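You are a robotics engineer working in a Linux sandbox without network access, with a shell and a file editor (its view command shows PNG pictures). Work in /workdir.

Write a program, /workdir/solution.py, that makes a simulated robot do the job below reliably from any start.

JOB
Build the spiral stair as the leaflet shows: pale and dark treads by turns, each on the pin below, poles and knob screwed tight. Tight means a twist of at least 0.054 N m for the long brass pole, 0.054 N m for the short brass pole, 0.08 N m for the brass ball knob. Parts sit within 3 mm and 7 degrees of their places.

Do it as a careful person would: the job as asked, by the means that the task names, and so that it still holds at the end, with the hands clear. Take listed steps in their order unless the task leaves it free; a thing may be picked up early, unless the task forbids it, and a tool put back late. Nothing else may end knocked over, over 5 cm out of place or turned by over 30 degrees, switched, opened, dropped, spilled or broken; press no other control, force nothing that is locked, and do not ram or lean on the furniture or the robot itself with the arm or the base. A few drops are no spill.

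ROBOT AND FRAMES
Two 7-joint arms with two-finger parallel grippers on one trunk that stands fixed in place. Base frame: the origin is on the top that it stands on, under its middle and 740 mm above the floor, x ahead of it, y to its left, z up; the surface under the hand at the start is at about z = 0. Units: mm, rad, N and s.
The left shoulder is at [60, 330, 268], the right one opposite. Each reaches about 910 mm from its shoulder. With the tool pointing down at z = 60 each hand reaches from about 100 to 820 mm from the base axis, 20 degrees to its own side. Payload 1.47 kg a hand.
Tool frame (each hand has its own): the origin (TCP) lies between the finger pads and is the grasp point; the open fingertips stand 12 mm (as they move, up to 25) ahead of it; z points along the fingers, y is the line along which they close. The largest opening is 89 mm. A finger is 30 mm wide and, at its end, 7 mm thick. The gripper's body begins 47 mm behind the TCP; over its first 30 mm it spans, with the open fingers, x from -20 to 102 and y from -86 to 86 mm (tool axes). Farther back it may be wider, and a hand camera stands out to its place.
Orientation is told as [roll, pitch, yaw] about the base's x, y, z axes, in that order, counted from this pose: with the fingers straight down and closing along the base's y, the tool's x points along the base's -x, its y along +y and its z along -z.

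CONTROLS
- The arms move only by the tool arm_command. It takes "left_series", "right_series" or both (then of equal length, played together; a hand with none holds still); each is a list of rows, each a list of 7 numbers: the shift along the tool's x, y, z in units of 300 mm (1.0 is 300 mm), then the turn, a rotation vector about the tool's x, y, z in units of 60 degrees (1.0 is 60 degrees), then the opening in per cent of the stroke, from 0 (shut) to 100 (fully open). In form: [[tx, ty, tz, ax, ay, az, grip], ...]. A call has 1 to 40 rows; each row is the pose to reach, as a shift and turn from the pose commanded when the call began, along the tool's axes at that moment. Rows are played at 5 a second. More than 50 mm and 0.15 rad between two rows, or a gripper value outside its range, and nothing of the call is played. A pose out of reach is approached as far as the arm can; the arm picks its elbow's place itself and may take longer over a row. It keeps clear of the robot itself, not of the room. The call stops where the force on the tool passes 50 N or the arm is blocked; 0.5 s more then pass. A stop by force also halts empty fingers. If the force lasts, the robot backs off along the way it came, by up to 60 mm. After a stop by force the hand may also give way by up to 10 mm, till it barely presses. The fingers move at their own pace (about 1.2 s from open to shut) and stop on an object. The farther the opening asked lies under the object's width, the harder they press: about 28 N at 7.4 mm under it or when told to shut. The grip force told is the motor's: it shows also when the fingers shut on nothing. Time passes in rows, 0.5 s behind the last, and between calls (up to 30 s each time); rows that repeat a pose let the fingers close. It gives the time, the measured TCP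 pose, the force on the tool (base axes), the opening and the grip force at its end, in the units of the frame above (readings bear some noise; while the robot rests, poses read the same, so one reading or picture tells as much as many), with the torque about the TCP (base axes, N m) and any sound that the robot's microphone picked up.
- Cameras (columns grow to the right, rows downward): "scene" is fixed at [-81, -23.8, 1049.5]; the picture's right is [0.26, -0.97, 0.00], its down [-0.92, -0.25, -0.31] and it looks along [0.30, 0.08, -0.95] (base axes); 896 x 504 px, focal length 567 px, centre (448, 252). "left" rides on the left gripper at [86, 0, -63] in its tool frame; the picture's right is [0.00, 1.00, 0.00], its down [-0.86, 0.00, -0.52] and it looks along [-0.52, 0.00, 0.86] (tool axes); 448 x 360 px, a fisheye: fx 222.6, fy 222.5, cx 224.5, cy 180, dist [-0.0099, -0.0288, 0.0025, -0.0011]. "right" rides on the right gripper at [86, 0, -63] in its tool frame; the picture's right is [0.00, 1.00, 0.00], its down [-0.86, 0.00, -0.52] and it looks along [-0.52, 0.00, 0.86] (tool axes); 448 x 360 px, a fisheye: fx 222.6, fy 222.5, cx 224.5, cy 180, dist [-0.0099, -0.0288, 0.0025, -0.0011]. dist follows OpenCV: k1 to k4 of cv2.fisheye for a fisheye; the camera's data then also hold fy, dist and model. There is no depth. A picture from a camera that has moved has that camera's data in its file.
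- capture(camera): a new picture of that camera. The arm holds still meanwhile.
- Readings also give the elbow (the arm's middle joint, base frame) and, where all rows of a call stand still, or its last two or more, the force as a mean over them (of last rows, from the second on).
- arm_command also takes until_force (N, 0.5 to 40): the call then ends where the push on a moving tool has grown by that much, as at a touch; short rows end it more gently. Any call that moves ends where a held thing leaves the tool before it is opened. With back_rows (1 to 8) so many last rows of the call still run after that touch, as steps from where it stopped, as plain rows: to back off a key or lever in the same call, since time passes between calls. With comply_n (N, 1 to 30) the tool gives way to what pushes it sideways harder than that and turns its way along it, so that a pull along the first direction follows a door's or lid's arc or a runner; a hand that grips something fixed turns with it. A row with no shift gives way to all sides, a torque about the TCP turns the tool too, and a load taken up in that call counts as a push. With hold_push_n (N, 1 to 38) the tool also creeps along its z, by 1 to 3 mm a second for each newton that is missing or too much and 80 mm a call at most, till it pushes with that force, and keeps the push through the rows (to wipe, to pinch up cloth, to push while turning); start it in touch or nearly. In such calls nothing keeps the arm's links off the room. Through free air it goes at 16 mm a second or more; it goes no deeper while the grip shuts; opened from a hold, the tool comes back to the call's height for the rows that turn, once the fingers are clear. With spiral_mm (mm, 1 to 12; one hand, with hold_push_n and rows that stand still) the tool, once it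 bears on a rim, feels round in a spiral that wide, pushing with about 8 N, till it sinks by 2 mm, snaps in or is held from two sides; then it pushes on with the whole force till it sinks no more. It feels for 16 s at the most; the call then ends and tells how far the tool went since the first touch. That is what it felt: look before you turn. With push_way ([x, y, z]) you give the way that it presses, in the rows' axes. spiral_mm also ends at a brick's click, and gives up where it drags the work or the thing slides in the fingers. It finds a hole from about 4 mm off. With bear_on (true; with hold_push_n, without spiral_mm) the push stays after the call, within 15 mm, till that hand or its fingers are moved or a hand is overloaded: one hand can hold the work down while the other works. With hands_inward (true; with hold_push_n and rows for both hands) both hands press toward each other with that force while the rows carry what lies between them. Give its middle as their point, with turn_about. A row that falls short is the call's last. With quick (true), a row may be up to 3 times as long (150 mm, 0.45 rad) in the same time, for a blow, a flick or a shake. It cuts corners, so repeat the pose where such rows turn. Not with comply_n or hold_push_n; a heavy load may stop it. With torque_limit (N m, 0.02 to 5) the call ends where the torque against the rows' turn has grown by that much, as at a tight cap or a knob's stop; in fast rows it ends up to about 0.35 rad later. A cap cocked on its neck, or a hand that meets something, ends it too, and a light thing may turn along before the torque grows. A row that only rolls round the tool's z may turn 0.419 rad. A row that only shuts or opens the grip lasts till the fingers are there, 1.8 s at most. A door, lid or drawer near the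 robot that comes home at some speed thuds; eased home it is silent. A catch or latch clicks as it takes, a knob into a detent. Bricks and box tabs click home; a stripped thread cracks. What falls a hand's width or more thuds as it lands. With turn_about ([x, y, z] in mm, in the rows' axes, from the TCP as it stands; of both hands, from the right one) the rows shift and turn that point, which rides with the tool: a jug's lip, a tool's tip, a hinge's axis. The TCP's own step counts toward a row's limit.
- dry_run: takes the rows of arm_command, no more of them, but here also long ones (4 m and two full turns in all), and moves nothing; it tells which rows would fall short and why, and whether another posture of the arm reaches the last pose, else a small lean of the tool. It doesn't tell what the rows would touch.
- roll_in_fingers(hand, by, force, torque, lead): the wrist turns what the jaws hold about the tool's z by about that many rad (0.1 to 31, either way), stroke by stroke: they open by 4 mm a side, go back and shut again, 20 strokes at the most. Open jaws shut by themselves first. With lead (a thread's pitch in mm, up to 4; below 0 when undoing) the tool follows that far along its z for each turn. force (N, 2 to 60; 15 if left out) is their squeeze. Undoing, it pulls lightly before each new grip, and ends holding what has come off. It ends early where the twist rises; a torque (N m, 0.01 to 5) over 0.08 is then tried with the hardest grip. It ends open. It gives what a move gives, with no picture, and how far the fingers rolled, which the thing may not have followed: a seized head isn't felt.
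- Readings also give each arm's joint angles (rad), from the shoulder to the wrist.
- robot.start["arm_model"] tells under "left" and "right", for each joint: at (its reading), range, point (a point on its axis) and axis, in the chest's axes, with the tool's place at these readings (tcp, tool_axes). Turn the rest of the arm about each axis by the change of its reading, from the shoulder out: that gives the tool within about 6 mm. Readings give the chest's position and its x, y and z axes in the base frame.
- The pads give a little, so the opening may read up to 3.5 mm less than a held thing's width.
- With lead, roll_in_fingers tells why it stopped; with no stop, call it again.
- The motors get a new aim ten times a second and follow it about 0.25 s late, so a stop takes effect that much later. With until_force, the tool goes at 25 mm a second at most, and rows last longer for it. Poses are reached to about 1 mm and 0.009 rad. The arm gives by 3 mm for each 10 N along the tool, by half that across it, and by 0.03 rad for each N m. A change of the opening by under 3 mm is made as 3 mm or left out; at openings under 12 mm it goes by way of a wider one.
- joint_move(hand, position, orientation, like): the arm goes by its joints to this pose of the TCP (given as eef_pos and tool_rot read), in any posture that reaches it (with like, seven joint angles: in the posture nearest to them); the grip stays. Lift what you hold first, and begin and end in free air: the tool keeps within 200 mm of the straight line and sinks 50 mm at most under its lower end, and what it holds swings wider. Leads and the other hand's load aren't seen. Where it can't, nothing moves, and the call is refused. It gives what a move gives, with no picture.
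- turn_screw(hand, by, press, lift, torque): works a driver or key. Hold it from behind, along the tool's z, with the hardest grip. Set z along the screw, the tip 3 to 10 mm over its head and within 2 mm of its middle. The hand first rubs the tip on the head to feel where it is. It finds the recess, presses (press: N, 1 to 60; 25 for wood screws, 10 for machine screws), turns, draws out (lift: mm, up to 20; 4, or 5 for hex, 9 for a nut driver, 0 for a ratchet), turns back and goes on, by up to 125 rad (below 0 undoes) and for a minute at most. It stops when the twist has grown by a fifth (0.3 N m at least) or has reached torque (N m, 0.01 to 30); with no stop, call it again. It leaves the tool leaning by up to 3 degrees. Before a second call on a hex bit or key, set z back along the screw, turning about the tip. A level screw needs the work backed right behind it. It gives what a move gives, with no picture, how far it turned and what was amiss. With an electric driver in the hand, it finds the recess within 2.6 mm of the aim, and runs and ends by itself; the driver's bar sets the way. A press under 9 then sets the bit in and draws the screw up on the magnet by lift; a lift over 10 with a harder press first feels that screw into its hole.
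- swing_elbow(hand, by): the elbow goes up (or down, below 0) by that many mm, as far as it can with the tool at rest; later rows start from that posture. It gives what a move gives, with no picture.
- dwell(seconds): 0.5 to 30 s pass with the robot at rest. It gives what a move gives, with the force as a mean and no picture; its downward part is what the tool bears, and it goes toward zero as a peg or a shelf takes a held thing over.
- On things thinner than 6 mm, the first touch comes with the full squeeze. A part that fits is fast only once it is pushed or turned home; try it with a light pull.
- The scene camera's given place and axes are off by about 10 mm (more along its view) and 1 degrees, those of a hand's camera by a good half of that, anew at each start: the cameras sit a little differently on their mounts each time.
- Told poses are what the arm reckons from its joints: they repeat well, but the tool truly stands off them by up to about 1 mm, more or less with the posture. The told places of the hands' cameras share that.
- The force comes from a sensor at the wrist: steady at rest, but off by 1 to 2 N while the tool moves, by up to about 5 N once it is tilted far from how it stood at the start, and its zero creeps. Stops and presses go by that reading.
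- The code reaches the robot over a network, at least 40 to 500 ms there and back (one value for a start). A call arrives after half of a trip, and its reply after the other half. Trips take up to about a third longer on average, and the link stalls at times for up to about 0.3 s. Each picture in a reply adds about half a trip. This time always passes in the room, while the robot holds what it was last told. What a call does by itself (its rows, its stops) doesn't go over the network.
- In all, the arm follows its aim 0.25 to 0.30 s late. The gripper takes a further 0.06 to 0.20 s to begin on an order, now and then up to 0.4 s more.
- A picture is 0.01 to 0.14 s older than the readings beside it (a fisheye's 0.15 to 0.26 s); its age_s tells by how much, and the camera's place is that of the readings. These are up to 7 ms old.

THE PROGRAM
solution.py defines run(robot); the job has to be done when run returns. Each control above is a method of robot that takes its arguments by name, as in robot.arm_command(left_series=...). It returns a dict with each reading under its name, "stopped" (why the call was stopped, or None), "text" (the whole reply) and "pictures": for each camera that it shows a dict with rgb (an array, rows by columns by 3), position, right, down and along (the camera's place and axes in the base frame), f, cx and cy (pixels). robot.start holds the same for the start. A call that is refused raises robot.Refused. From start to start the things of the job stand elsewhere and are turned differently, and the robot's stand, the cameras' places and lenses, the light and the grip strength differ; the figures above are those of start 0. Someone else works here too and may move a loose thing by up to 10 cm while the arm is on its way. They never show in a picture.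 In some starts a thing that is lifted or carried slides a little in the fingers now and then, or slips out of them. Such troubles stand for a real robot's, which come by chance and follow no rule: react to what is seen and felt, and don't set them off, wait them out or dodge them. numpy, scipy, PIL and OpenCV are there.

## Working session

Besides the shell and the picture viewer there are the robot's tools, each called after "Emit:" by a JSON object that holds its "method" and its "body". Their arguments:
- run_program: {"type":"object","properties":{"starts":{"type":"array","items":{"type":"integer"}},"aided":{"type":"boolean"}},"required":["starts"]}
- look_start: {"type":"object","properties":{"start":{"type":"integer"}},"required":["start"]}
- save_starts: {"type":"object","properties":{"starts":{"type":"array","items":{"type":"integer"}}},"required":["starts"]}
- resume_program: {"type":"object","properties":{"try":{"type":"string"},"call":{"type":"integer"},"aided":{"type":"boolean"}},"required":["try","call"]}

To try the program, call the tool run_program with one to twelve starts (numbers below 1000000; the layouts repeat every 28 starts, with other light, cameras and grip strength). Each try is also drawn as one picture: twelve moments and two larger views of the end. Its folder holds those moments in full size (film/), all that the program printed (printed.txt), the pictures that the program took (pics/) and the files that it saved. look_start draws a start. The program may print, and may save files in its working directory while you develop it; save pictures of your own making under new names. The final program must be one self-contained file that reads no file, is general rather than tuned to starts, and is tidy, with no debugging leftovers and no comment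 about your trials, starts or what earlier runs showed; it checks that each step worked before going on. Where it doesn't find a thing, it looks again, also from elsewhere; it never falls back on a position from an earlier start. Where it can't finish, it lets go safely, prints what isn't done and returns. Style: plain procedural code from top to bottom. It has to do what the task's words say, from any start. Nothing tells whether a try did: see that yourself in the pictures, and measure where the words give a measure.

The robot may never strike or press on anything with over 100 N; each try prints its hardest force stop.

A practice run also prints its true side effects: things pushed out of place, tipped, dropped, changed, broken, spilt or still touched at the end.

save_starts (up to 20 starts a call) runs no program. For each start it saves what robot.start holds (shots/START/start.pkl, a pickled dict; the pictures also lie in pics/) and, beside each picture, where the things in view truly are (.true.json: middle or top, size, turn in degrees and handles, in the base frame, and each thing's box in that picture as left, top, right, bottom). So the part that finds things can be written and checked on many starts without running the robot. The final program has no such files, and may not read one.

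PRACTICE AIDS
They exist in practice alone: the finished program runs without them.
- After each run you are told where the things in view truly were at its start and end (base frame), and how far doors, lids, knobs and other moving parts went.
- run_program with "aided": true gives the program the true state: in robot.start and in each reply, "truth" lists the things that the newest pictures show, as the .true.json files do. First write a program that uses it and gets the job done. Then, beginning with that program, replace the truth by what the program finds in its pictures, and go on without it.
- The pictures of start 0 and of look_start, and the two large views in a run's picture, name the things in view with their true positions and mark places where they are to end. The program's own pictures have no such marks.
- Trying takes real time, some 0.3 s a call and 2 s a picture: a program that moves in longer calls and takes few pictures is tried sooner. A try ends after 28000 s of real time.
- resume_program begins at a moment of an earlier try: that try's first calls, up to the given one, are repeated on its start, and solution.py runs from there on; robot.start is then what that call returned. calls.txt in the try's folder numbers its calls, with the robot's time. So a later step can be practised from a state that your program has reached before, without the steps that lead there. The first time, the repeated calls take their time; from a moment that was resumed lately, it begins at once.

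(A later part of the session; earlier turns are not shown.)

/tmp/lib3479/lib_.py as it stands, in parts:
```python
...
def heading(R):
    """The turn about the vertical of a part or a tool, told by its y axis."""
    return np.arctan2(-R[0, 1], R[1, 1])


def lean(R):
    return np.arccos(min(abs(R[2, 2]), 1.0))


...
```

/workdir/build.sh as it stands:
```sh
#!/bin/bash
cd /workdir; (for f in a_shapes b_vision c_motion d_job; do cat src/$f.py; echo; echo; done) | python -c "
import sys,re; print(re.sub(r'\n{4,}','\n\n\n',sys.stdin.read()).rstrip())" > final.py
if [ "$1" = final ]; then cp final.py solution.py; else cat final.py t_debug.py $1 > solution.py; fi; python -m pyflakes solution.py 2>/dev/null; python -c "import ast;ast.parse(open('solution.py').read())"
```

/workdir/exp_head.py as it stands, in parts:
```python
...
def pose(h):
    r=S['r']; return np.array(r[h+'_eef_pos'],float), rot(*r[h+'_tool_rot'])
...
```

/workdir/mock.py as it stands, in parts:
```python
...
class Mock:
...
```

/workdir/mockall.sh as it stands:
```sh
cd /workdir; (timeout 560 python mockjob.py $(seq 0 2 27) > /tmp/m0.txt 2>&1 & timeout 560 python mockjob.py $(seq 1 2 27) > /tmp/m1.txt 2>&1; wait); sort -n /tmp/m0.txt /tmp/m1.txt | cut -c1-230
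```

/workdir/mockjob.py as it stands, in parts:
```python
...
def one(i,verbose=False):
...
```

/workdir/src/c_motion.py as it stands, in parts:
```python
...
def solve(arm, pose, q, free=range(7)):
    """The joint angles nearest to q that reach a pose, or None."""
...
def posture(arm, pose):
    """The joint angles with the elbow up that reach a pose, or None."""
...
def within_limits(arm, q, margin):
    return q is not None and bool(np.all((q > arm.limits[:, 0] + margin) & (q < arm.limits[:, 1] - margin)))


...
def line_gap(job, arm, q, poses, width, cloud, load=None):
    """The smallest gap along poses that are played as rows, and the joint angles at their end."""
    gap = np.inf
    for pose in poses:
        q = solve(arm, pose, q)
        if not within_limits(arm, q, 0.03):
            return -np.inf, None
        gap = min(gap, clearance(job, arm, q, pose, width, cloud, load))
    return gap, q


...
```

```bash
cd /workdir && cat src/d_job.py
```

```text
# ---------------------------------------------------------------- taking stock

# Where the cameras look from: ahead of the plinth, out to the arm's own side, height, pitch, turn in degrees.
CLOSE_TOUR = [(-70, 0, 230, 0.1, 20), (80, 20, 250, 0.2, 180)]
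WIDE_TOUR = {"left": [(0, -40, 300, 0.4, 100), (-20, 220, 310, 0.2, 60), (60, 330, 310, 0.3, 120)],
             "right": [(20, -30, 320, 0.3, 80), (20, 160, 310, 0.3, 100), (0, 310, 310, 0.3, 90)]}


def look(job, arm):
    return make_view(job.robot.capture(camera=arm.name)["pictures"][arm.name], arm)


def tour(job, arm, stops):
    """Pictures from these stops, or from higher up where something is in the way."""
    views = []
    if arm.grip < 100:
        set_grip(job, arm, 100)
    for ahead, out, height, pitch, degrees in stops:
        for more in (0, 50, 100):
            pose = camera_over(job.bench.middle + [ahead, -arm.side * out], height + more, pitch, -arm.side * degrees * DEG)
            if find_route(job, arm, pose):
                travel(job, arm, pose)
                views.append(look(job, arm))
                break
    return views


def stair(job):
    return [(part.kind, part.place) for part in job.built]


def set_stair(job, pose):
    for part in job.built:
        part.pose = chain((np.array([*pose[0][:2], MAT_TOP]), spin(heading(pose[1]))), part.place)


def outlines(parts):
    return [(part.kind, part.pose) for part in parts]


def find_bench(job):
    """Find the plinth, learn how the hand cameras sit, and return the pictures taken meanwhile."""
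    right, left = job.arms["right"], job.arms["left"]
    views = tour(job, right, [(0, 90, 330, 0.3, 90)]) + tour(job, left, [(0, 140, 330, 0.3, 90)])
    pose, mark = find_stair(views, (150, 480, -300, 130), stair(job))
    for stop in ((-40, 170, 330, 0.3, 60), (0, 30, 330, 0.3, 110)):
        if mark < GOOD:
            pose, mark = find_stair(tour(job, right, [stop]), (120, 520, -340, 170), stair(job))
    if mark < GOOD:
        raise Trouble("the plinth is not to be seen")
    job.bench = bench_round(*pose[0][:2])
    set_stair(job, pose)
    for arm in (left, right):
        park(job, partner(job, arm))
        views += tour(job, arm, WIDE_TOUR[arm.name][::-1] + CLOSE_TOUR)
        set_stair(job, calibrate([view for view in views if view.arm is arm], job.built[0].pose))
    return views


def take_stock(job, views):
    """Find the stair and the parts that are still to go on it. Returns whether all of them were found."""
    x, y = job.bench.middle
    area, wanted = (x - 230, x + 260, y - 470, y + 470), [step.kind for step in job.steps]
    pose = job.built[0].pose
    near = best_views(views, pose[0])
    pose = fit(near, stair(job), pose, LEVEL)
    if quality(near, stair(job), pose) < 0.4:
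        pose, mark = find_stair(views, (x - 160, x + 160, y - 200, y + 200), stair(job))
        if mark < 0.4:
            return False
    set_stair(job, pose)
    blockers = outlines(job.built)
    job.loose = find_steps(views, area, job.built, len(wanted) + 10, blockers)
    for kind in POLE_BODY:
        pole = kind in wanted and find_pole(views, area, kind, job.built + job.loose, blockers)
        job.loose += [pole] if pole and pole.quality > 0.35 else []
    knob = find_knob(views, area, job.built + job.loose, blockers)
    job.loose += [knob] if knob and knob.quality > GOOD else []
    feet = [part.pose[0] for part in job.loose if part.kind in POLE_BODY]
    if len(feet) == 2:
        job.fixtures = [Record(kind="holder", pose=((feet[0] + feet[1]) / 2, spin(np.arctan2(*(feet[0] - feet[1])[1::-1]))))]
    treads = sorted((part for part in job.loose if part.kind == "tread"), key=lambda part: -part.brightness)
    for rank, part in enumerate(treads):
        complete = len(treads) == wanted.count("tread")
        part.pale = rank < sum(step.pale for step in job.steps) if complete else part.brightness > 1.15
    return sorted(part.kind for part in job.loose) == sorted(wanted)


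def survey(job):
    """Look over the whole mat, and again from elsewhere while a part is missing."""
    views = []
    for ahead, out, degrees in ((0, 0, 0), (-50, 45, -30), (45, -45, 30)):
        for arm in sorted(job.arms.values(), key=lambda arm: arm.parked):
            park(job, partner(job, arm))
            views += tour(job, arm, np.array(WIDE_TOUR[arm.name]) + [ahead, out, 0, 0, degrees])
        if take_stock(job, views):
            return


# ---------------------------------------------------------------- choosing how to hold a part

OPENING = 45   # per cent, round a part
HOVER = 75.0


def grip_of(spot, between, pitch, yaw, width, mark=0.0, mounts=False):
    """A way to hold a part, with a spot of it at a point between the fingers: the tool's pose in the part's axes,
    the width it takes, a mark against it, and whether the part can go on the stair like that."""
    R = tool_axes(0, pitch * DEG, yaw * DEG)
    return Record(pose=(spot - R @ between, R), width=width, mark=mark, mounts=mounts)


def step_grips(kind):
    """A step is mounted by its hub, with the hand leaning back so that the pole passes between palm and camera.
    To be shifted it may be taken from any side, a tread also by its baluster."""
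    back, baluster = WEDGE[kind] / DEG - 180, np.array([*polar(63.2, 10.5), 28])
    mounting = [grip_of(9.5 * UP, [4, 0, 25], 26, back + aside, 24, abs(aside) / 6, True) for aside in range(-45, 46, 15)]
    shifting = [grip_of(height * UP, [x, 0, 25], pitch, back + aside, 24, pitch / 10)
                for height, x, pitch in ((8.5, 0, 0), (10.5, -4, 22), (11.5, -4, 40)) for aside in range(0, 360, 20)]
    if kind == "tread":
        shifting += [grip_of(baluster, [4, 0, 25], pitch, yaw, 2.5, 12) for pitch in (26, 40) for yaw in range(0, 360, 20)]

    def free(grip):
        rest = SPHERES[kind][SPHERES[kind][:, 2] > 7]
        rest = rest[norm(rest[:, :2] - outward(grip.pose, 25 * UP)[:2]) > 8]
        return all(box_gap(hand_boxes(OPENING * 0.89), np.c_[inward(shifted(grip.pose, lift * UP), rest[:, :3]), rest[:, 3]]) > 1
                   for lift in range(0, 60, 10))

    return mounting + [grip for grip in shifting if free(grip)]


def knob_grips():
    """Along its axis to screw it on, slanting to stand it up, and from any side to shift it as it stands or lies."""
    ball_middle, turns = BALL_MIDDLE * UP, range(0, 360, 30)
    mounting = [grip_of(ball_middle, [0, 0, 15], 0, yaw, 24, 0, True) for yaw in turns]
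    slanting = [grip_of(ball_middle, [0, 0, 18], pitch, 180, 24, abs(pitch - 53) / 3) for pitch in (48, 53, 58)]
    standing = [grip_of(ball_middle, [0, 0, 18], 30, yaw, 24, 10) for yaw in turns]
    lying = [grip_of(KNOB_LYING @ (16 * UP), [0, 0, 19], pitch, yaw, 28, 10 + 10 * abs(np.sin(yaw * DEG))) for pitch in (0, 30) for yaw in turns]
    for grip in lying:
        grip.pose = chain((np.zeros(3), KNOB_LYING.T), grip.pose)
    return mounting + slanting + standing + lying


GRIPS = {"tread": step_grips("tread"), "landing": step_grips("landing"), "knob": knob_grips(),
         **{kind: [grip_of((body - 9) * UP, [0, 0, 0], 0, yaw, 12, 0, True) for yaw in range(0, 360, 30)] for kind, body in POLE_BODY.items()}}


def room(job, arm, tool, rise, cloud):
    """The smallest gap round an open hand that comes straight down on a pose."""
    if tool[1][2, 2] > -0.5:
        return -np.inf
    over = shifted(tool, rise * UP)
    q = posture(arm, over)
    if not within_limits(arm, q, 0.15):
        return -np.inf
    return line_gap(job, arm, q, sweep(over, tool, 30), OPENING * 0.89, cloud)[0]


def imagine(job, arm, tool, part=None, grip=None):
    """The job and the arm as they would be with this hand at a pose, holding a part, and the other at rest."""
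    arms = {name: Record(**vars(real)) for name, real in job.arms.items()}
    for ghost in arms.values():
        ghost.aim = tool if ghost.name == arm.name else rest_pose(job, ghost)
        ghost.q, ghost.width, ghost.grip = posture(ghost, ghost.aim), OPENING * 0.89, OPENING
    arms[arm.name].held, arms[arm.name].in_hand = part, grip and invert(grip.pose)
    return Record(**{**vars(job), "arms": arms}), arms[arm.name]


def holds_at(job, part, pose, grips):
    """The holds that have room to take a part from a pose, the best first."""
    found = []
    for arm in job.arms.values():
        resting = imagine(job, arm, rest_pose(job, arm), part)
        cloud, cloud_without_poles = obstacles(*resting), obstacles(*resting, [p for p in job.built if p.kind in POLE_BODY])
        for grip in grips:
            tool = chain(pose, grip.pose)
            gap = room(job, arm, tool, HOVER, cloud)
            if gap > 4:
                mark = grip.mark + 20 * sum(arm is other and at_pose(tool, tried, 10, 0.4) for other, tried in job.failed)
                merit = min(gap, 12) - mark - norm(tool[0] - arm.points[0]) / 60
                found.append(Record(arm=arm, grip=grip, over=shifted(tool, HOVER * UP), merit=merit, clouds=(cloud, cloud_without_poles)))
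    return sorted(found, key=lambda hold: -hold.merit)


def first_that_fits(job, part, holds, goals, on_stair=False):
    """The first hold with room and a clear way to bring a part to one of these poses, as a move."""
    for hold in holds:
        arm, grip = hold.arm, hold.grip
        for goal in goals:
            tool = chain(goal, grip.pose)
            over = beside_stair(job, part.kind, goal, tool) if on_stair else shifted(tool, HOVER * UP)
            if (arm.side * (tool[0][1] - job.bench.middle[1]) < 200
                    and room(job, arm, tool, over[0][2] - tool[0][2] + 15, hold.clouds[on_stair]) > 5
                    and find_route(*imagine(job, arm, hold.over, part, grip), over)
                    and find_route(*imagine(job, arm, rest_pose(job, arm)), hold.over)
                    and find_route(*imagine(job, arm, over), rest_pose(job, arm))):
                return Record(arm=arm, grip=grip, goal=goal)
    return None


def free_spots(job, part, count=5):
    """Places on the mat with the most room round them."""
    cloud = np.vstack([spheres_at(p.kind, p.pose) for p in things(job) if p is not part])
    spots = np.array([[*(job.bench.middle + [x, y]), MAT_TOP] for x in range(-40, 111, 15) for y in range(-330, 331, 15)])
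    merits = np.minimum((cdist(spots[:, :2], cloud[:, :2]) - cloud[:, 3]).min(1), 110) - norm(spots - part.pose[0]) / 25
    found = []
    for _ in range(count):
        found.append(spots[merits.argmax()])
        merits[norm(spots - found[-1]) < 70] = -np.inf
    return found, cloud


def resting_places(job, part):
    """Poses in which a part can be put down on the mat, clear of the rest."""
    if part.kind in POLE_BODY:
        return []
    spots, cloud = free_spots(job, part)
    middle = np.array([*SPHERES[part.kind][:, :2].mean(0), 0])
    turns = [spin(a) for a in np.arange(0, 360, 45) * DEG]
    poses = [(spot - R @ middle, R) for spot in spots for R in turns]
    if part.kind == "knob":
        poses += [(spot + 9 * UP, R @ KNOB_LYING) for spot in spots for R in turns]
    return [pose for pose in poses if sphere_gap(spheres_at(part.kind, pose), cloud) > 8]


def seats(job, step):
    """The poses in which a part can go on the stair; a round one can go on at any turn."""
    p, R = chain(job.built[0].pose, step.place)
    return [(p, R)] if step.kind in WEDGE else [(p, spin(a)) for a in np.arange(0, 360, 30) * DEG]


def tip_height(job):
    """How high the topmost stud's tip stands."""
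    return MAT_TOP + BOSS_TOP + STUD + sum(POLE_BODY.get(part.kind, 0) for part in job.built)


def beside_stair(job, kind, seat, tool):
    """The tool's pose that holds a part clear over the stair and so far aside that the camera sees the stud."""
    tops = np.vstack([spheres_at(part.kind, part.pose) for part in job.built])
    clear = max(tip_height(job) + 10, (tops[:, 2] + tops[:, 3]).max() + 6 if kind in WEDGE else 0)
    toward_camera = tool[1][:, 0] * [1, 1, 0] / norm(tool[1][:2, 0])
    return shifted(tool, toward_camera * (42 if kind in WEDGE else -22) + (clear - seat[0][2]) * UP)


def mounting_move(job, step, part, pose):
    """The move that takes a part from a pose straight on to the stair, or None."""
    if part.kind not in WEDGE and lean(pose[1]) > 0.3:
        return None
    holds = holds_at(job, part, pose, [grip for grip in GRIPS[part.kind] if grip.mounts])
    return first_that_fits(job, part, holds, seats(job, step), True)


def moves_by_way_of(job, step, part, pose, places, stops):
    """Moves that bring a part from a pose on to the stair, putting it down at so many of these places between."""
    if not stops:
        last = mounting_move(job, step, part, pose)
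        return last and [last]
    holds = holds_at(job, part, pose, GRIPS[part.kind])[:20]
    for place in places:
        first = first_that_fits(job, part, holds, [place])
        rest = first and moves_by_way_of(job, step, part, place, places, stops - 1)
        if rest:
            return [first] + rest
    return None


def choose(job, step):
    """The part to take for a step and the fewest moves that get it on to the stair."""
    parts = [part for part in job.loose if part.kind == step.kind and (step.kind != "tread" or part.pale == step.pale)]
    parts.sort(key=lambda part: norm(part.pose[0] - job.built[0].pose[0]))
    for stops in range(3):
        for part in parts:
            moves = moves_by_way_of(job, step, part, part.pose, resting_places(job, part) if stops else [], stops)
            if moves:
                return part, moves
    raise Trouble("no hand has room to take it" if parts else "it is not to be seen")


# ---------------------------------------------------------------- taking and putting down

def check_hold(arm):
    if abs(arm.width - arm.span) > max(0.22 * arm.span, 1.5):
        arm.held = None
        raise Trouble("it is not in the fingers")


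def height_over(arm, tool):
    return arm.pose[0][2] - tool[0][2]


def rise(job, arm, by):
    move(job, arm, shifted(arm.aim, by * UP), 20)


def pick_up(job, arm, part, grip):
    park(job, partner(job, arm))
    arm.grip = OPENING
    travel(job, arm, shifted(chain(part.pose, grip.pose), HOVER * UP))
    views, blockers = [look(job, arm)], outlines(p for p in things(job) if p is not part)
    freedom = (20, 20, 1, 0.03, 0.03, 0.3) if part.kind in WEDGE else (20, 20, 0.3, 0.002, 0.002, 0.3)
    guesses = [shifted(part.pose, [dx, dy, 0]) for dx, dy in ((0, 0), (3, 0), (-3, 0), (0, 3), (0, -3))]
    seen = best_fit(views, part.kind, guesses, freedom, blockers)
    if seen.quality < (0.35 if part.kind in POLE_BODY else 0.45):
        raise Trouble("it is no longer where it was")
    part.pose = seen.pose
    tool = chain(part.pose, grip.pose)
    move(job, arm, shifted(tool, (HOVER - 5) * UP))
    if feel(job, arm, shifted(tool, 8 * UP), 6) or feel(job, arm, tool, 5, 1.5):
        if height_over(arm, tool) > 3:
            raise Trouble("something is in the fingers' way")
        rise(job, arm, 1.5)
    set_grip(job, arm, 0)
    arm.held, arm.in_hand, arm.span = part, chain(invert(arm.pose), part.pose), grip.width
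    check_hold(arm)
    rise(job, arm, HOVER)
    check_hold(arm)


def see_load(job, arm, view):
    """Measure how the held part sits in the fingers, where it may have slid."""
    check_hold(arm)
    kind, guesses = arm.held.kind, []
    pinch = np.array([0, 0, 0 if kind in POLE_BODY else 18])
    for slide, pitch in ((0, 0), (3, 0), (6, 0), (0, 0.1), (0, -0.1), (0, 0.2), (0, -0.2)):
        R = turn([0, pitch * (0.3 if kind in POLE_BODY else 1), 0])
        guesses.append(chain(view.tool, chain((pinch - R @ pinch + slide * UP, R), arm.in_hand)))
    freedom = (3, 3, 3, 0.1, 0.1, 0.1) if kind in WEDGE else (1, 1, 1, 0.01, 0.01, 0.01)
    seen = best_fit([view], kind, guesses, freedom)
    if seen.quality < 0.35:
        raise Trouble("it cannot be made out in the fingers")
    arm.in_hand = chain(invert(view.tool), seen.pose)
    return seen.pose


def let_go(job, arm, by):
    arm.held.pose, arm.held = chain(arm.pose, arm.in_hand), None
    set_grip(job, arm, OPENING)
    rise(job, arm, by)


def put_down(job, arm, pose):
    travel(job, arm, shifted(chain(pose, invert(arm.in_hand)), HOVER * UP))
    see_load(job, arm, look(job, arm))
    tool = chain(pose, invert(arm.in_hand))
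    move(job, arm, shifted(tool, (HOVER - 5) * UP))
    if not feel(job, arm, shifted(tool, 6 * UP), 6):
        feel(job, arm, shifted(tool, -3 * UP), 4, 1.0)
    if height_over(arm, tool) > 4:
        raise Trouble("something lies where it was to be put down")
    let_go(job, arm, HOVER)


# ---------------------------------------------------------------- building

PROBES = [(0, 0)] + [polar(size, a) for size, count in ((1.1, 6), (2.2, 12)) for a in np.arange(count) * 360 / count]
SIDEWAYS_STIFFNESS = 2.5   # N per mm
TIGHT = {"long pole": 0.085, "short pole": 0.085, "knob": 0.125}   # N m, half as much again as is asked


def line_up(job, arm, step, seat):
    """Hold the part beside the stair's top, and measure both in one picture. Returns the tool's pose with the
    part seated."""
    travel(job, arm, beside_stair(job, step.kind, seat, chain(seat, invert(arm.in_hand))))
    view = look(job, arm)
    load = see_load(job, arm, view)
    blockers = [(step.kind, load)]
    pose = fit([view], stair(job), job.built[0].pose, LEVEL, blockers=blockers)
    if quality([view], stair(job), pose, blockers) < 0.3:
        raise Trouble("the stair is no longer where it was")
    set_stair(job, pose)
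    top = [part for part in job.built if part.kind not in WEDGE][-1]
    blockers += outlines(part for part in job.built if part is not top)
    axis = fit([view], alone(top.kind.replace("plinth", "boss")), top.pose, (2, 2, 0.01, 1e-4, 1e-4, 1e-4), (3, 2, 1.5), blockers)
    R = seats(job, step)[0][1] if step.kind in WEDGE else turn(np.cross(load[1][:, 2], UP)) @ load[1]
    return chain((np.array([*axis[0][:2], seat[0][2]]), R), invert(arm.in_hand))


def enter(job, arm, tool, rim):
    """Lower the part past a rim that lies this high over its seat, trying round about if it catches there.
    Returns the tool's pose with the part seated."""
    for probe in PROBES:
        aim = shifted(tool, [*probe, 0])
        move(job, arm, shifted(aim, (rim + 3) * UP), 10)
        unloaded = arm.force
        feel(job, arm, shifted(aim, (rim - 6.5) * UP), 6, 1.0)
        check_hold(arm)
        if height_over(arm, aim) < rim - 4.2:
            return shifted(aim, (arm.force - unloaded) * [1, 1, 0] / SIDEWAYS_STIFFNESS)
        rise(job, arm, 3)
    raise Trouble("it does not go on")


def thread_on(job, arm, tool):
    """Slide a step down the pole and on to the pin below."""
    rim = tip_height(job) - STUD - chain(tool, arm.in_hand)[0][2]
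    if feel(job, arm, shifted(tool, (rim + 3) * UP), 6, 2.5):
        raise Trouble("it does not go over the stud")
    tool = enter(job, arm, tool, rim)
    hub = chain(tool, arm.in_hand)[0]
    if feel(job, arm, shifted(tool, 8 * UP), 9) and height_over(arm, tool) > 10:
        raise Trouble("it sticks on the pole")
    for aside in (0, 2, -2, 4, -4):
        aim = chain((hub, spin(aside * DEG)), shifted(tool, -hub))
        move(job, arm, shifted(aim, 8 * UP), 5)
        feel(job, arm, shifted(aim, -3 * UP), 6, 1.0)
        check_hold(arm)
        if height_over(arm, tool) < 1.6:
            return
    raise Trouble("it does not go down on its pin")


def screw_on(job, arm, tool):
    """Set a pole or the knob on the stud below, run it down and tighten it."""
    enter(job, arm, tool, STUD)
    rolled = 0.0
    for _ in range(5):
        reply = take_readings(job, job.robot.roll_in_fingers(hand=arm.name, by=31, force=20, torque=TIGHT[arm.held.kind], lead=1.0))
        arm.aim, arm.grip, rolled = arm.pose, arm.width / 0.89, rolled + abs(reply["fingers rolled"])
        if reply["stopped"]:
            break
    if "torque asked" not in (reply["stopped"] or "") or rolled < 10:
        raise Trouble("the thread does not take")


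def mount(job, arm, step, seat):
    part = arm.held
    tool = line_up(job, arm, step, seat)
    clear = height_over(arm, tool)
    move(job, arm, shifted(tool, clear * UP))
    (thread_on if step.kind in WEDGE else screw_on)(job, arm, tool)
    let_go(job, arm, clear + (15 if step.kind in WEDGE else 45))
    job.loose = [other for other in job.loose if other is not part]
    job.built.append(Record(kind=step.kind, place=step.place, pose=seats(job, step)[0]))


def back_off(job):
    """After a mishap: lift the hands clear and put back what they still hold."""
    for arm in job.arms.values():
        if not arm.parked:
            if arm.held is None or arm.grip > 0:
                arm.held = None
                set_grip(job, arm, OPENING)
            near_stair = norm(arm.aim[0][:2] - job.built[0].pose[0][:2]) < 60
            feel(job, arm, shifted(arm.aim, max((tip_height(job) + 60) * near_stair - arm.aim[0][2], 20) * UP), 15, 5)
        if arm.held is not None:
            put_down(job, arm, arm.held.pose)


def do_step(job, step):
    for _ in range(6):
        way = None
        try:
            part, moves = choose(job, step)
            for way in moves[:-1]:
                pick_up(job, way.arm, part, way.grip)
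                put_down(job, way.arm, way.goal)
            way = moves[-1]
            pick_up(job, way.arm, part, way.grip)
            return mount(job, way.arm, step, way.goal)
        except Trouble as trouble:
            print(f"{step.name}: {trouble}; trying again")
            job.failed += [(way.arm, chain(part.pose, way.grip.pose))] if way else []
            back_off(job)
            survey(job)
    raise Trouble("too many tries went wrong")


def leaflet():
    """The steps in their order, each with its place in the plinth's axes."""
    def entry(name, kind, height, angle=0.0, pale=False):
        return Record(name=name, kind=kind, pale=pale, place=((BOSS_TOP + height) * UP, spin(angle)))

    treads = [entry(f"tread {k + 1}", "tread", k * RISE, FIRST_PIN + k * 30 * DEG, k % 2 == 0) for k in range(11)]
    return ([entry("long pole", "long pole", 0)] + treads[:7] + [entry("short pole", "short pole", POLE_BODY["long pole"])] + treads[7:]
            + [entry("landing", "landing", 11 * RISE, FIRST_PIN + 330 * DEG), entry("knob", "knob", sum(POLE_BODY.values()))])


def run(robot):
    nowhere = np.zeros(3), np.eye(3)
    job = Record(robot=robot, arms={name: make_arm(robot.start, name) for name in HANDS}, bench=bench_round(320, 0),
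                 built=[Record(kind="plinth", place=nowhere, pose=shifted(nowhere, [320, 0, MAT_TOP]))], loose=[], fixtures=[],
                 failed=[], steps=leaflet())
    take_readings(job, robot.start)
    for arm in job.arms.values():
        arm.aim = arm.pose
    if not take_stock(job, find_bench(job)):
        survey(job)
    while job.steps:
        do_step(job, job.steps[0])
        print(job.steps.pop(0).name, "is on")
    for arm in sorted(job.arms.values(), key=lambda arm: arm.parked):
        park(job, arm)
```

```bash
cd /workdir && cat t_debug.py mock.py mockjob.py dev.py truthall.py; nproc; ls runs
```

```text
# ======== development wrapper
import pickle as _pk, time as _tm, traceback as _tb, functools as _ft, copy as _cp
_LOG=[]; _J=[None]; _T={}
def _r(a,n=1): return np.round(np.array(a,float),n).tolist()
def _ps(p): return f"{_r(p[0])} y{heading(p[1])/DEG:.1f} l{lean(p[1])/DEG:.1f}"
def _state(job):
    f=lambda L:[dict(p.__dict__) for p in L]
    return dict(built=f(job.built),loose=f(job.loose),fixtures=f(job.fixtures),nsteps=len(job.steps),bench=job.bench.middle,
      arms={h:{k:(v if k!='held' else (v and v.kind)) for k,v in a.__dict__.items()} for h,a in job.arms.items()})
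class _Rob:
    def __init__(s,r): s.r=r; s.n=0; s.start=r.start; s.Refused=r.Refused; s.last=r.start
    def __getattr__(s,k):
        def f(**kw):
            s.n+=1; rep=getattr(s.r,k)(**kw); s.last=rep
            if k=='capture':
                pic=dict(rep['pictures'][kw['camera']]); pic['rgb']=np.array(pic['rgb'])
                _LOG.append(dict(n=s.n,hand=kw['camera'],pic=pic,truth=rep.get('truth'),state=_cp.deepcopy(_state(_J[0])),where=[x.name for x in _tb.extract_stack()[-6:-1]]))
            if (k=='roll_in_fingers' and rep.get('stopped')) or 'spiral_mm' in kw or (rep.get('stopped') and not ('until_force' in kw and 'as much as was asked' in rep['stopped'])) or 'out of reach' in rep.get('text',''):
                print('   ',s.n,k,[l[:230] for l in rep['text'].split('\n') if not l.startswith(('left_','right_','chest'))])
            snd=[l for l in rep.get('text','').split('\n') if 'sound' in l.lower() or 'heard' in l.lower()]
            if snd: print('    SOUND',s.n,k,snd)
            return rep
        return f
def _wrap(name,after):
    f=globals()[name]
    @_ft.wraps(f)
    def g(*a,**k):
        before=_cp.deepcopy(a[1].in_hand) if name=='see_load' else _tm.process_time()
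        r=f(*a,**k); s=after(r,before,*a,**k)
        if s: print(f'  [{_J[0].robot.n}] {name}',s)
        return r
    globals()[name]=g
_take=take_readings
def take_readings(job,reply):
    _J[0]=job; return _take(job,reply)
_Q=[]
_bf=best_fit
def best_fit(*a,**k):
    r=_bf(*a,**k); _Q.append(r.quality); return r
_wrap('take_stock',lambda r,t,job,v: f"{r} {len(v)}v {_tm.process_time()-t:.0f}s stair {_ps(job.built[0].pose)} "+' '.join(f"{p.kind[:3]}{p.quality:.2f}"+(f"/{p.brightness:.1f}" if p.kind=='tread' else '') for p in job.loose))
_wrap('choose',lambda r,t,job,st: f"{st.name}: {_ps(r[0].pose)} {_tm.process_time()-t:.1f}s "+' > '.join(f"{m.arm.name} y{heading(m.grip.pose[1])/DEG:.0f} l{lean(m.grip.pose[1])/DEG:.0f} w{m.grip.width}"+('' if m is r[1][-1] else ' to '+_ps(m.goal)) for m in r[1]))
_wrap('pick_up',lambda r,t,job,arm,part,grip: f"{_ps(part.pose)} q{_Q[-1]:.2f} w{arm.width}")
_wrap('see_load',lambda r,b,job,arm,view: f"q{_Q[-1]:.2f} d{_r(arm.in_hand[0]-b[0])} r{_r(turn_between(b[1],arm.in_hand[1])/DEG)} w{arm.width}")
_wrap('line_up',lambda r,t,job,arm,st,seat: f"stair {_ps(job.built[0].pose)} axis {_r(chain(r,arm.in_hand)[0])} tool {_ps(r)}")
_wrap('feel',lambda r,t,job,arm,pose,force,step=4: (f"{r} off {_r(arm.pose[0]-pose[0])} F{_r(arm.force)} w{arm.width}" if r or step<=1 else None))
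_ds=do_step
def do_step(job,step):
    _LOG.append(dict(n=job.robot.n,state=_cp.deepcopy(_state(job)),where=['step',step.name])); return _ds(job,step)
def _restore(rob,run_name,n):
    L=_pk.load(open(f'/workdir/runs/{run_name}/log.pkl','rb')); st=[e for e in L if e['n']<=n][-1]['state']; R=Record
    job=R(robot=rob,built=[R(**p) for p in st['built']],loose=[R(**p) for p in st['loose']],fixtures=[R(**p) for p in st['fixtures']],bench=bench_round(*st['bench']),arms={h:R(**a) for h,a in st['arms'].items()},steps=leaflet()[-st['nsteps']:],failed=[])
    for a in job.arms.values():
        if a.held: a.held=min((p for p in job.loose if p.kind==a.held),key=lambda p:0)
    _J[0]=job; rob.n=n
    if 'left_eef_pos' in rob.start: take_readings(job,rob.start)
    return job
_run=run
def run(robot):
    t=_tm.time(); rob=_Rob(robot)
    try: _run(rob)
    except Exception: print(_tb.format_exc()[-900:])
    print('calls',rob.n,'real',round(_tm.time()-t),'robot',rob.last.get('time'))
    _pk.dump(_LOG,open('log.pkl','wb'))
    print('.'*3000); print('END calls',rob.n,'real',round(_tm.time()-t),'left',len(_J[0].steps))
"""kinematic stand-in for the robot"""
import pickle, numpy as np, truthall
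from scipy.spatial.transform import Rotation
class Mock:
    class Refused(Exception): pass
    def __init__(s,S,i):
        s.S=S; s.start=pickle.load(open(f'/workdir/shots/{i}/start.pkl','rb')); s.T=truthall.things(i)
        if not any('plinth' in t['name'] for t in s.T):
            c=[t for t in s.T if 'long' in t['name']][0]['centre']; s.T.append(dict(name='slate plinth',centre=[c[0]-113,c[1]-345,29]))
        s.arm={h:S.make_arm(s.start,h) for h in S.HANDS}; s.q={h:np.array(s.start[h+'_joint angles']) for h in S.HANDS}
        s.pose={h:(np.array(s.start[h+'_eef_pos']),S.tool_axes(*s.start[h+'_tool_rot'])) for h in S.HANDS}; s.w={h:89. for h in S.HANDS}; s.calls=0; s.rows=0
    def reply(s):
        r=dict(stopped=None,text='',time=0); s.calls+=1
        for h in s.q:
            r[h+'_eef_pos']=s.pose[h][0].tolist(); r[h+'_tool_rot']=Rotation.from_matrix(s.pose[h][1]@np.diag([-1.,1,-1])).as_euler('xyz').tolist()
            r[h+'_joint angles']=s.q[h].tolist(); r[h+'_gripper_width']=s.w[h]; r[h+'_ft_force']=[0,0,0]; r[h+'_moment']=[0,0,0]
        return r
    def arm_command(s,**kw):
        for h in s.q:
            rows=kw.get(h+'_series')
            if not rows: continue
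            assert len(rows)<=40
            p0,R0=s.pose[h]; s.rows+=len(rows)
            for r in rows:
                pose=p0+R0@np.array(r[:3])*300,R0@s.S.turn(np.array(r[3:6])*np.pi/3)
                assert s.S.at_pose(pose,s.pose[h],50,0.15)
                q=s.S.solve(s.arm[h],pose,s.q[h]); assert s.S.within_limits(s.arm[h],q,0),(h,q)
                s.q[h]=q; s.pose[h]=pose; s.w[h]=r[6]*.89
        return s.reply()
    def joint_move(s,hand,position,orientation,like):
        s.pose[hand]=np.array(position),s.S.tool_axes(*orientation); s.q[hand]=np.array(like); return s.reply()
    def swing_elbow(s,hand,by):
        s.q[hand]=s.S.posture(s.arm[hand],s.pose[hand]); return s.reply()
    def capture(s,camera): return dict(pictures={camera:dict(rgb=None)},truth=s.T)
def explain(S,job,arm,q,pose,width,cloud,load=None):
    boxes,links=S.hand_boxes(width),S.link_spheres(arm,q); c=S.outward(pose,S.hand_corners(boxes)); probes=np.vstack([np.c_[c,np.zeros(len(c))],links[6:]])
    f=lambda a:S.box_gap(boxes,np.c_[S.inward(pose,a[:,:3]),a[:,3]])
    x,y,z=(probes[:,:3]-[*job.bench.middle,0]).T; bl=np.max([(215-x)*.875+z*.485,y-225,-241-y],0)
    d=dict(hand_cloud=f(cloud),hand_self=f(links[:7]+[0,0,0,10]),arm_cloud=S.sphere_gap(links[6:],cloud),wrist_self=S.sphere_gap(links[13:],links[:6]),leaflet=(np.maximum(bl,probes[:,2]-270)-probes[:,3]).min())
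    for i,b in enumerate(job.bench.boxes): d['box%d'%i]=S.box_gap(b[None],probes)
    return {k:round(float(v)) for k,v in d.items() if v<25}
import sys,os; os.environ['OMP_NUM_THREADS']='1'; sys.path.insert(0,'/workdir')
from dev import *
import mock
S=lib(); from lib_ import *
class M(mock.Mock):
    def reply(s):
        r=super().reply()
        for h in s.q:
            if s.w[h]==0: r[h+'_gripper_width']=s.span
        return r
    def roll_in_fingers(s,hand,**k):
        s.w[hand]=20; r=s.reply(); r['stopped']='torque asked'; r['fingers rolled']=18; return r
def truth_parts(m):
    out=[]
    for t in m.T:
        n=t['name']; c=np.array(t['centre'],float)
        if 'tread' in n or 'landing' in n:
            R=spin(t['yaw']*DEG); k='tread' if 'tread' in n else 'landing'
            p=c-R@([28,15.4,32.] if k=='tread' else [28,27.5,35]); p[2]=np.clip(p[2],0,10)
            out.append(Record(kind=k,pose=(p,R),pale='pale' in n))
        elif 'pole' in n: out.append(Record(kind=n.replace(' brass',''),pose=(np.array([*c[:2],10]),np.eye(3))))
        elif 'knob' in n:
            R=spin(np.random.default_rng(int(abs(c[0]))+int(os.environ.get('KS',0))).uniform(0,7))@KNOB_LYING if t['tilt']>40 else np.eye(3); out.append(Record(kind='knob',pose=(c-15.5*R[:,2],R)))
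    return out
KY=0
def one(i,verbose=False):
    m=M(S,i); pl=[t for t in m.T if 'plinth' in t['name']][0]['centre']; pose=(np.array([*pl[:2],10.]),np.eye(3)); log=[]
    def look(job,arm): m.job=job; return Record(arm=arm,tool=arm.pose)
    S.look=look; S.find_stair=lambda *a:(pose,1); S.calibrate=lambda v,p:p; S.fit=lambda v,g,p,*a,**k:p; S.quality=lambda *a:1
    def ts(job,v):
        if not job.loose:
            job.loose=truth_parts(m); f=[p.pose[0] for p in job.loose if 'pole' in p.kind]
            job.fixtures=[Record(kind='holder',pose=((f[0]+f[1])/2,np.eye(3)))]
            if len(job.loose)!=15: log.append(f'only{len(job.loose)}')
        return True
    S.take_stock=ts
    def ch(job,step):
        t=time.time(); r=choose(job,step); t=time.time()-t
        d=lambda g:wrap(heading(g.pose[1])-WEDGE[step.kind]+np.pi)/DEG if step.kind in WEDGE else lean(g.pose[1])/DEG
        log.append('>'.join(w.arm.name[0]+('B' if w.grip.width<5 else '')+f'{d(w.grip):.0f}'.replace('-0','0') for w in r[1])+(f'({t:.0f}s)' if t>3 else '')); return r
    def pu(job,arm,part,grip): m.span=grip.width; return pick_up(job,arm,part,grip)
    S.pick_up=pu
    S.choose=ch; S.print=lambda *a:(None if a[-1]=='is on' else log.append('!'+str(a[0])[:60]))
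    S.survey=lambda job:(_ for _ in ()).throw(Trouble('x'))
    t=time.time()
    try: S.run(m)
    except Trouble as e: log.append('FAIL '+str(e))
    print(i,f'{time.time()-t:.0f}s',m.calls,' '.join(log),flush=True); return m
if __name__=='__main__':
    for i in map(int,sys.argv[1:]): one(i)
import sys,glob,pickle,time,types,numpy as np,cv2
sys.path.insert(0,'/workdir')
from mont import montage
def lib(parts=('a_shapes','b_vision','c_motion','d_job')):
    src=''.join(open(f'/workdir/src/{p}.py').read() for p in parts); import os; d=f'/tmp/lib{os.getpid()}'; os.makedirs(d,exist_ok=True); open(d+'/lib_.py','w').write(src)
    sys.path.insert(0,d); import lib_; return lib_
def load_survey(S,f):
    D,T=pickle.load(open(f,'rb')); arms={h:S.Record(name=h,mount=np.zeros(6)) for h in S.HANDS}; V=[]
    for d in D:
        a=arms[d['hand']]; a.pose=d['tool']; a.width=d['width']; V.append(S.make_view(d['pic'],a))
    return V,T,arms
def draw(S,view,items,scale=3,pad=14,size=None,gam=0.8,centre=None):
    """items: list of (group,pose[,blockers])"""
    U=[S.seen_edges(view,*it)[1] for it in items]; uv=np.vstack(U)
    if not len(uv): return np.zeros((10,10,3),np.uint8)
    lo=np.maximum(uv.min(0)-pad,0).astype(int); hi=np.minimum(uv.max(0)+pad,[448,360]).astype(int)
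    im=(255*(view.rgb[lo[1]:hi[1],lo[0]:hi[0]]/255.)**gam).astype(np.uint8)
    if size: scale=size/max(im.shape[:2])
    im=cv2.resize(im,None,fx=scale,fy=scale,interpolation=cv2.INTER_CUBIC)
    for u,c in zip(U,[(255,0,255),(0,255,255),(0,255,0)]*20):
        for q in (u-lo+.5)*scale-.5: cv2.circle(im,tuple(np.round(q*4).astype(int)),3,c,-1,cv2.LINE_AA,2)
    return im[::-1,::-1]
def load_log(S,f):
    L=[e for e in pickle.load(open(f,'rb')) if 'pic' in e]
    for e in L:
        st=e['state']; R=S.Record
        job=R(built=[R(**p) for p in st['built']],loose=[R(**p) for p in st['loose']],fixtures=[R(**p) for p in st['fixtures']],bench=S.bench_round(*st['bench']),arms={h:R(**a) for h,a in st['arms'].items()})
        e['job']=job; e['arm']=job.arms[e['hand']]; e['view']=S.make_view(e['pic'],e['arm'])
    return L
def full(S,view,items=(),scale=2,gam=0.8):
    im=(255*(view.rgb/255.)**gam).astype(np.uint8); im=cv2.resize(im,None,fx=scale,fy=scale,interpolation=cv2.INTER_CUBIC)
    for it,c in zip(items,[(255,0,255),(0,255,255),(0,255,0)]*20):
        for q in (S.seen_edges(view,*it)[1]+.5)*scale-.5: cv2.circle(im,tuple(np.round(q*4).astype(int)),2,c,-1,cv2.LINE_AA,2)
    return im[::-1,::-1]
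import json,pickle,numpy as np,sys
def things(i):
    d={}
    for c in ['scene','right','left']:
        for t in json.load(open(f'shots/{i}/pics/000_{c}.true.json'))['things']:
            d[(t['name'],tuple(t['centre']))]=t
    return list(d.values())
if __name__=='__main__':
  for i in range(28):
    s=pickle.load(open(f'shots/{i}/start.pkl','rb'))
    T=things(i)
    p=s['pictures']['scene']
    print(i,'L',s['left_eef_pos'],'R',s['right_eef_pos'],'cam',p['position'],p['f'],len(T))
    for t in T:
        if 'tread' in t['name'] and t['tilt']==0 and t['foot_top_z'][0]==10: continue
        print('    ',t['name'].split()[0],t['name'].split()[-1],[int(x) for x in t['centre']],t.get('yaw'),t.get('tilt'),end=';')
    print()
2
002_start1
004_start6
005_start6
006_start6
007_start6
008_start6
009_start6
010_start6
011_start6
012_start6
013_start6
014_start6
015_start0
015_start5
016_start5
017_start18
018_start21
019_start0
019_start11
019_start15
019_start17
019_start27
019_start8
020_start0
021_start0
022_start0
023_start0
023_start1
023_start2
024_start0
```

View /workdir/start0/pics/000_scene.png

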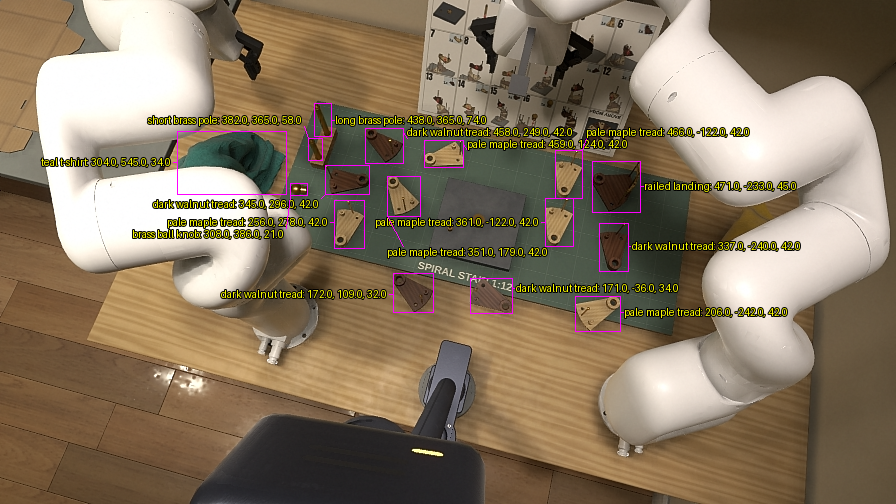

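```bash
cd /workdir && cat > /tmp/l16.py <<'E'
import sys; sys.path.insert(0,'/workdir')
import mockjob as J, numpy as np, mock
S=J.S
old=mock.Mock.arm_command
def ac(s,**kw):
    q0={h:s.q[h].copy() for h in s.q}; p0=dict(s.pose)
    try: return old(s,**kw)
    except AssertionError as e:
        for h in s.q:
            if kw.get(h+'_series'):
                print(h,np.round(q0[h],2),np.round(p0[h][0]),S.heading(p0[h][1])/S.DEG,S.lean(p0[h][1])/S.DEG, np.round(S.posture(s.arm[h],p0[h]),2)); print(np.round(np.array(kw[h+'_series']),3)); print(s.arm[h].limits.tolist(), s.arm[h].points)
        for x in H[-8:]: print(x)
        raise
H=[]
def ac2(s,**kw):
    r=ac(s,**kw); H.append((np.round(s.q['right'],2).tolist(),np.round(s.pose['right'][0]).tolist())); return r
mock.Mock.arm_command=ac2
J.one(16)
E
python /tmp/l16.py 2>&1 | tail -40
```

```text
([-2.92, -0.13, 2.59, 2.79, -0.4, -0.23, 0.36], [461.0, -427.0, 48.0])
([-2.94, -0.17, 2.61, 2.79, -0.41, -0.27, 0.38], [461.0, -427.0, 40.0])
([-2.94, -0.17, 2.61, 2.79, -0.41, -0.27, 0.38], [461.0, -427.0, 40.0])
Traceback (most recent call last):
  File "/tmp/l16.py", line 18, in <module>
    J.one(16)
    ~~~~~^^^^
  File "/workdir/mockjob.py", line 46, in one
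    try: S.run(m)
         ~~~~~^^^
  File "/tmp/lib3685/lib_.py", line 1351, in run
    do_step(job, job.steps[0])
    ~~~~~~~^^^^^^^^^^^^^^^^^^^
  File "/tmp/lib3685/lib_.py", line 1320, in do_step
    pick_up(job, way.arm, part, way.grip)
    ~~~~~~~^^^^^^^^^^^^^^^^^^^^^^^^^^^^^^
  File "/workdir/mockjob.py", line 41, in pu
    def pu(job,arm,part,grip): m.span=grip.width; return pick_up(job,arm,part,grip)
                                                         ~~~~~~~^^^^^^^^^^^^^^^^^^^
  File "/tmp/lib3685/lib_.py", line 1177, in pick_up
    rise(job, arm, HOVER)
    ~~~~^^^^^^^^^^^^^^^^^
  File "/tmp/lib3685/lib_.py", line 1154, in rise
    move(job, arm, shifted(arm.aim, by * UP), 20)
    ~~~~^^^^^^^^^^^^^^^^^^^^^^^^^^^^^^^^^^^^^^^^^
  File "/tmp/lib3685/lib_.py", line 764, in move
    stopped = play(job, arm, sweep(arm.aim, pose, step) + [pose] * 2)
  File "/tmp/lib3685/lib_.py", line 753, in play
    reply = take_readings(job, job.robot.arm_command(**{arm.name + "_series": np.array(rows).tolist()}, **options))
                               ~~~~~~~~~~~~~~~~~~~~~^^^^^^^^^^^^^^^^^^^^^^^^^^^^^^^^^^^^^^^^^^^^^^^^^^^^^^^^^^^^^^
  File "/tmp/l16.py", line 16, in ac2
    r=ac(s,**kw); H.append((np.round(s.q['right'],2).tolist(),np.round(s.pose['right'][0]).tolist())); return r
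  File "/tmp/l16.py", line 7, in ac
    try: return old(s,**kw)
                ~~~^^^^^^^^
  File "/workdir/mock.py", line 27, in arm_command
    q=s.S.solve(s.arm[h],pose,s.q[h]); assert s.S.within_limits(s.arm[h],q,0),(h,q)
                                              ~~~~~~~~~~~~~~~~~^^^^^^^^^^^^^^
AssertionError: ('right', array([-3.09479067e+00,  2.89038152e-03,  2.68685109e+00,  2.75683905e+00,
       -7.86109812e-01, -8.77437863e-02,  6.51877410e-01]))
```

```bash
cd /workdir && python /tmp/l16.py 2>&1 | head -24
```

```text
right [-2.94 -0.17  2.61  2.79 -0.41 -0.27  0.38] [ 461. -427.   40.] 165.0 26.000000000000007 [-0.21  0.15  0.    2.8   0.09 -0.26 -0.04]
[[ 0.027  0.    -0.056  0.     0.     0.     0.   ]
 [ 0.055  0.    -0.112  0.     0.     0.     0.   ]
 [ 0.082  0.    -0.169  0.     0.     0.     0.   ]
 [ 0.11   0.    -0.225  0.     0.     0.     0.   ]
 [ 0.11   0.    -0.225  0.     0.     0.     0.   ]
 [ 0.11   0.    -0.225  0.     0.     0.     0.   ]]
[[-3.05433, 3.05433], [-2.02458, 2.05949], [-3.05433, 3.05433], [-0.05236, 3.15905], [-3.05433, 3.05433], [-1.65806, 3.10669], [-3.05433, 3.05433]] [[  60.  -329.9  267.8]
 [  60.  -329.9  267.8]
 [  32.5 -374.8  556.1]
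 [  78.  -350.   564.3]
 [ 377.6 -175.2  509.3]
 [ 377.6 -175.2  509.3]
 [ 442.4 -135.5  412.3]]
([0.66, -0.68, -0.06, 2.73, 0.36, 0.77, -0.93], [321.0, -94.0, 236.0])
([0.66, -0.68, -0.06, 2.73, 0.36, 0.77, -0.93], [321.0, -94.0, 236.0])
([0.63, -0.73, -0.05, 2.57, 0.32, 0.98, -0.85], [321.0, -94.0, 305.0])
([-0.25, -0.17, 0.0, 2.8, -0.08, 0.05, 0.09], [461.0, -427.0, 115.0])
([-0.26, -0.15, 0.01, 2.81, -0.09, 0.03, 0.1], [461.0, -427.0, 110.0])
([-2.92, -0.13, 2.59, 2.79, -0.4, -0.23, 0.36], [461.0, -427.0, 48.0])
([-2.94, -0.17, 2.61, 2.79, -0.41, -0.27, 0.38], [461.0, -427.0, 40.0])
([-2.94, -0.17, 2.61, 2.79, -0.41, -0.27, 0.38], [461.0, -427.0, 40.0])
Traceback (most recent call last):
  File "/tmp/l16.py", line 18, in <module>
```

```bash
cd /workdir && python - <<'E'
p='src/c_motion.py'; s=open(p).read()
s=s.replace('''        q = solve(arm, pose, q)
        if not within_limits(arm, q, 0.03):
            return -np.inf, None
''','''        q = solve(arm, pose, q)
        if not within_limits(arm, q, 0.03) or np.hypot(q[1], q[5]) < 0.3:   # shoulder and wrist both straight: singular
            return -np.inf, None
''')
open(p,'w').write(s)
E
./build.sh; bash mockall.sh
```

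```text
0 11s 442 l0 r-15 r45 l-15 l-30 l0 l30 r0 l0 l0 l0 r0>r30 l-160>r45 r30 l58>l0
1 12s 461 l0 r-45 l0 l-30 l45 l0 rB-115>r45 r-30 l0 r0>r45 l15 l15 r120>r0 r-15 l58>l0
2 9s 410 l0 r-45 l0 l0 l0 l0 l0 l0 l0 r0>r45 r15 l15 r0 r45 l58>l0
3 20s 471 l0 r-45 r-15 r-15 l0 l0 r0>r0 l0 l0 l15 r15 l0>l0 r140>r15 r15 l81>l53>l0(10s)
4 13s 453 l0 r0 l0 l0 l-45 r0 r-180>r45 r15 l0 l15 r0 r20>r0 rB165>r15 r-30 l53>l0
5 19s 468 l0 r0 r0 l-45 l0 r0 r0>r0(6s) r45 l0 rB145>r-15 r30 l20>l0 r80>r45 r45 l58>l0
6 13s 472 l0 r-15 r0 l0 l45 l0 r0 l-45 l0 l0>l15 l-160>l30 l20>l15 r60>r45 r45 l58>l0
7 17s 446 l0 l-30 l15 r-15 l45 l15 l15 l0 l0 r0>l-45 l0 l-100>l0 r0 r-45 l84>l53>l0(8s)
8 19s 486 l0 r-45 l0 l0 l-80>r-45 r45 r-160>r15 l0 l0 l0 l30 r0>r0 r15>r15 r-45 l68>l53>l0(8s)
9 20s 508 l0 r-45 r160>r0 l0 r80>r-30 l-15 r0>r30 r0 l0 l0>l0 r15 l30 r15 r45 l68>l53>l0(7s)
10 19s 471 l0 r-15 r15 l15 l-45 r0 r0>r15 r0 l0 l0>l0 l0 l45 r160>r45 r0 l81>l58>l0(8s)
11 18s 540 l0 r-30 l15 r0 r-30 l40>l0 r0>l-45 r0>l-45 l0 r140>l-45 rB145>r0 l30 l-160>r15 r20>r15 l58>l0
12 13s 503 l0 r0 l0 l-15 r40>r30 l0 r0>r30 r15 l0 l15 r0>l0 l30 r-180>r0 r0>r0 l53>l0
13 23s 532 l0 r-30 l45 l0 l30 l-15 lB-95>l30 r15 l0 lB-115>r15 l0>l0 r160>r45 l160>r15 r-45 l84>l53>l0(6s)
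14 13s 484 l0 r0 l0 l0 r-180>r45 l0 l0>l0 l15 l0 l15 r15 r0>l0 r140>r15 r15 l53>l0
15 13s 462 l0 r-15 r45 r0 r-15 l0 r0>l-30 l0 l0 lB-35>r-45 l-160>r15 l45 rB-95>r45 r0 l0
16 22s 504 l0 r-45 l0 l-15 r-180>r45 l0 r0>r0 l0 l0 l0>r30(3s) l30 l30 r-20>r0 r15 l51>l53>l0(7s)
17 15s 472 l0 r-45 l0 l0 r60>r30 l0 r0>r30 r30 l0 l0>r30(3s) r15 l30 r40>r45 r0>r0 l0
18 22s 504 l0 r-15 r15 l15 r-30 l0 r0>l-30 r0 l0 lB-35>r-45 r-15 l45 l120>l0 r0 l81>l58>l0(9s)
19 14s 481 l0 r-15 r0 r0 l45 l15 r0>r30 r0 l0 lB-35>r-45 l120>l0 l45 rB-115>r45 r-45 l58>l0
20 11s 460 l0 r-15 l-15 r-15 l45 l15 l0 l0 l0 r-45 r0 l0>l30 l-160>r30 r0>r15 l58>l0
21 18s 464 l0 r-45 r15 l0 l0>l0 l0 r0>r45 r15 l0 l15 r0 l30 r100>r45 r0 l84>l53>l0(7s)
22 8s 429 l0 l30 l0 l-15 r-30 l0 r0 l0 l0 l0 r15 l0 rB85>r15 r0 l58>l0
23 21s 463 l0 r30 l-15 l0 l30 l0 rB65>r15 r-30 l0 r0>r0 r15 l15 r45 r0>r0 l81>l53>l0(9s)
24 20s 490 l0 r-15 r30 l0 l0 l0 r0>l-45 r45 l0 l30 r0>l-45 r60>l-45 rB65>r30 r-15 l56>l53>l0(8s)
25 14s 457 l0 r-45 l-15 l0 l45 r15 r-180>r45 r0 l0 r0>r45 r15 l15 r140>r30 r0 l0
26 13s 459 l0 r-15 l15 l15 r-30 l0 l0 r0 l0 l0 r45 r-180>r45 r0>l-15 r15 l53>l0
27 25s 499 l0 r-45 r15 r-15 r30 r0 l0>r-30(3s) r0 l0 l0 l20>l15 r80>r45 l-160>r15 r20>r30 l68>l58>l0(11s)
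```

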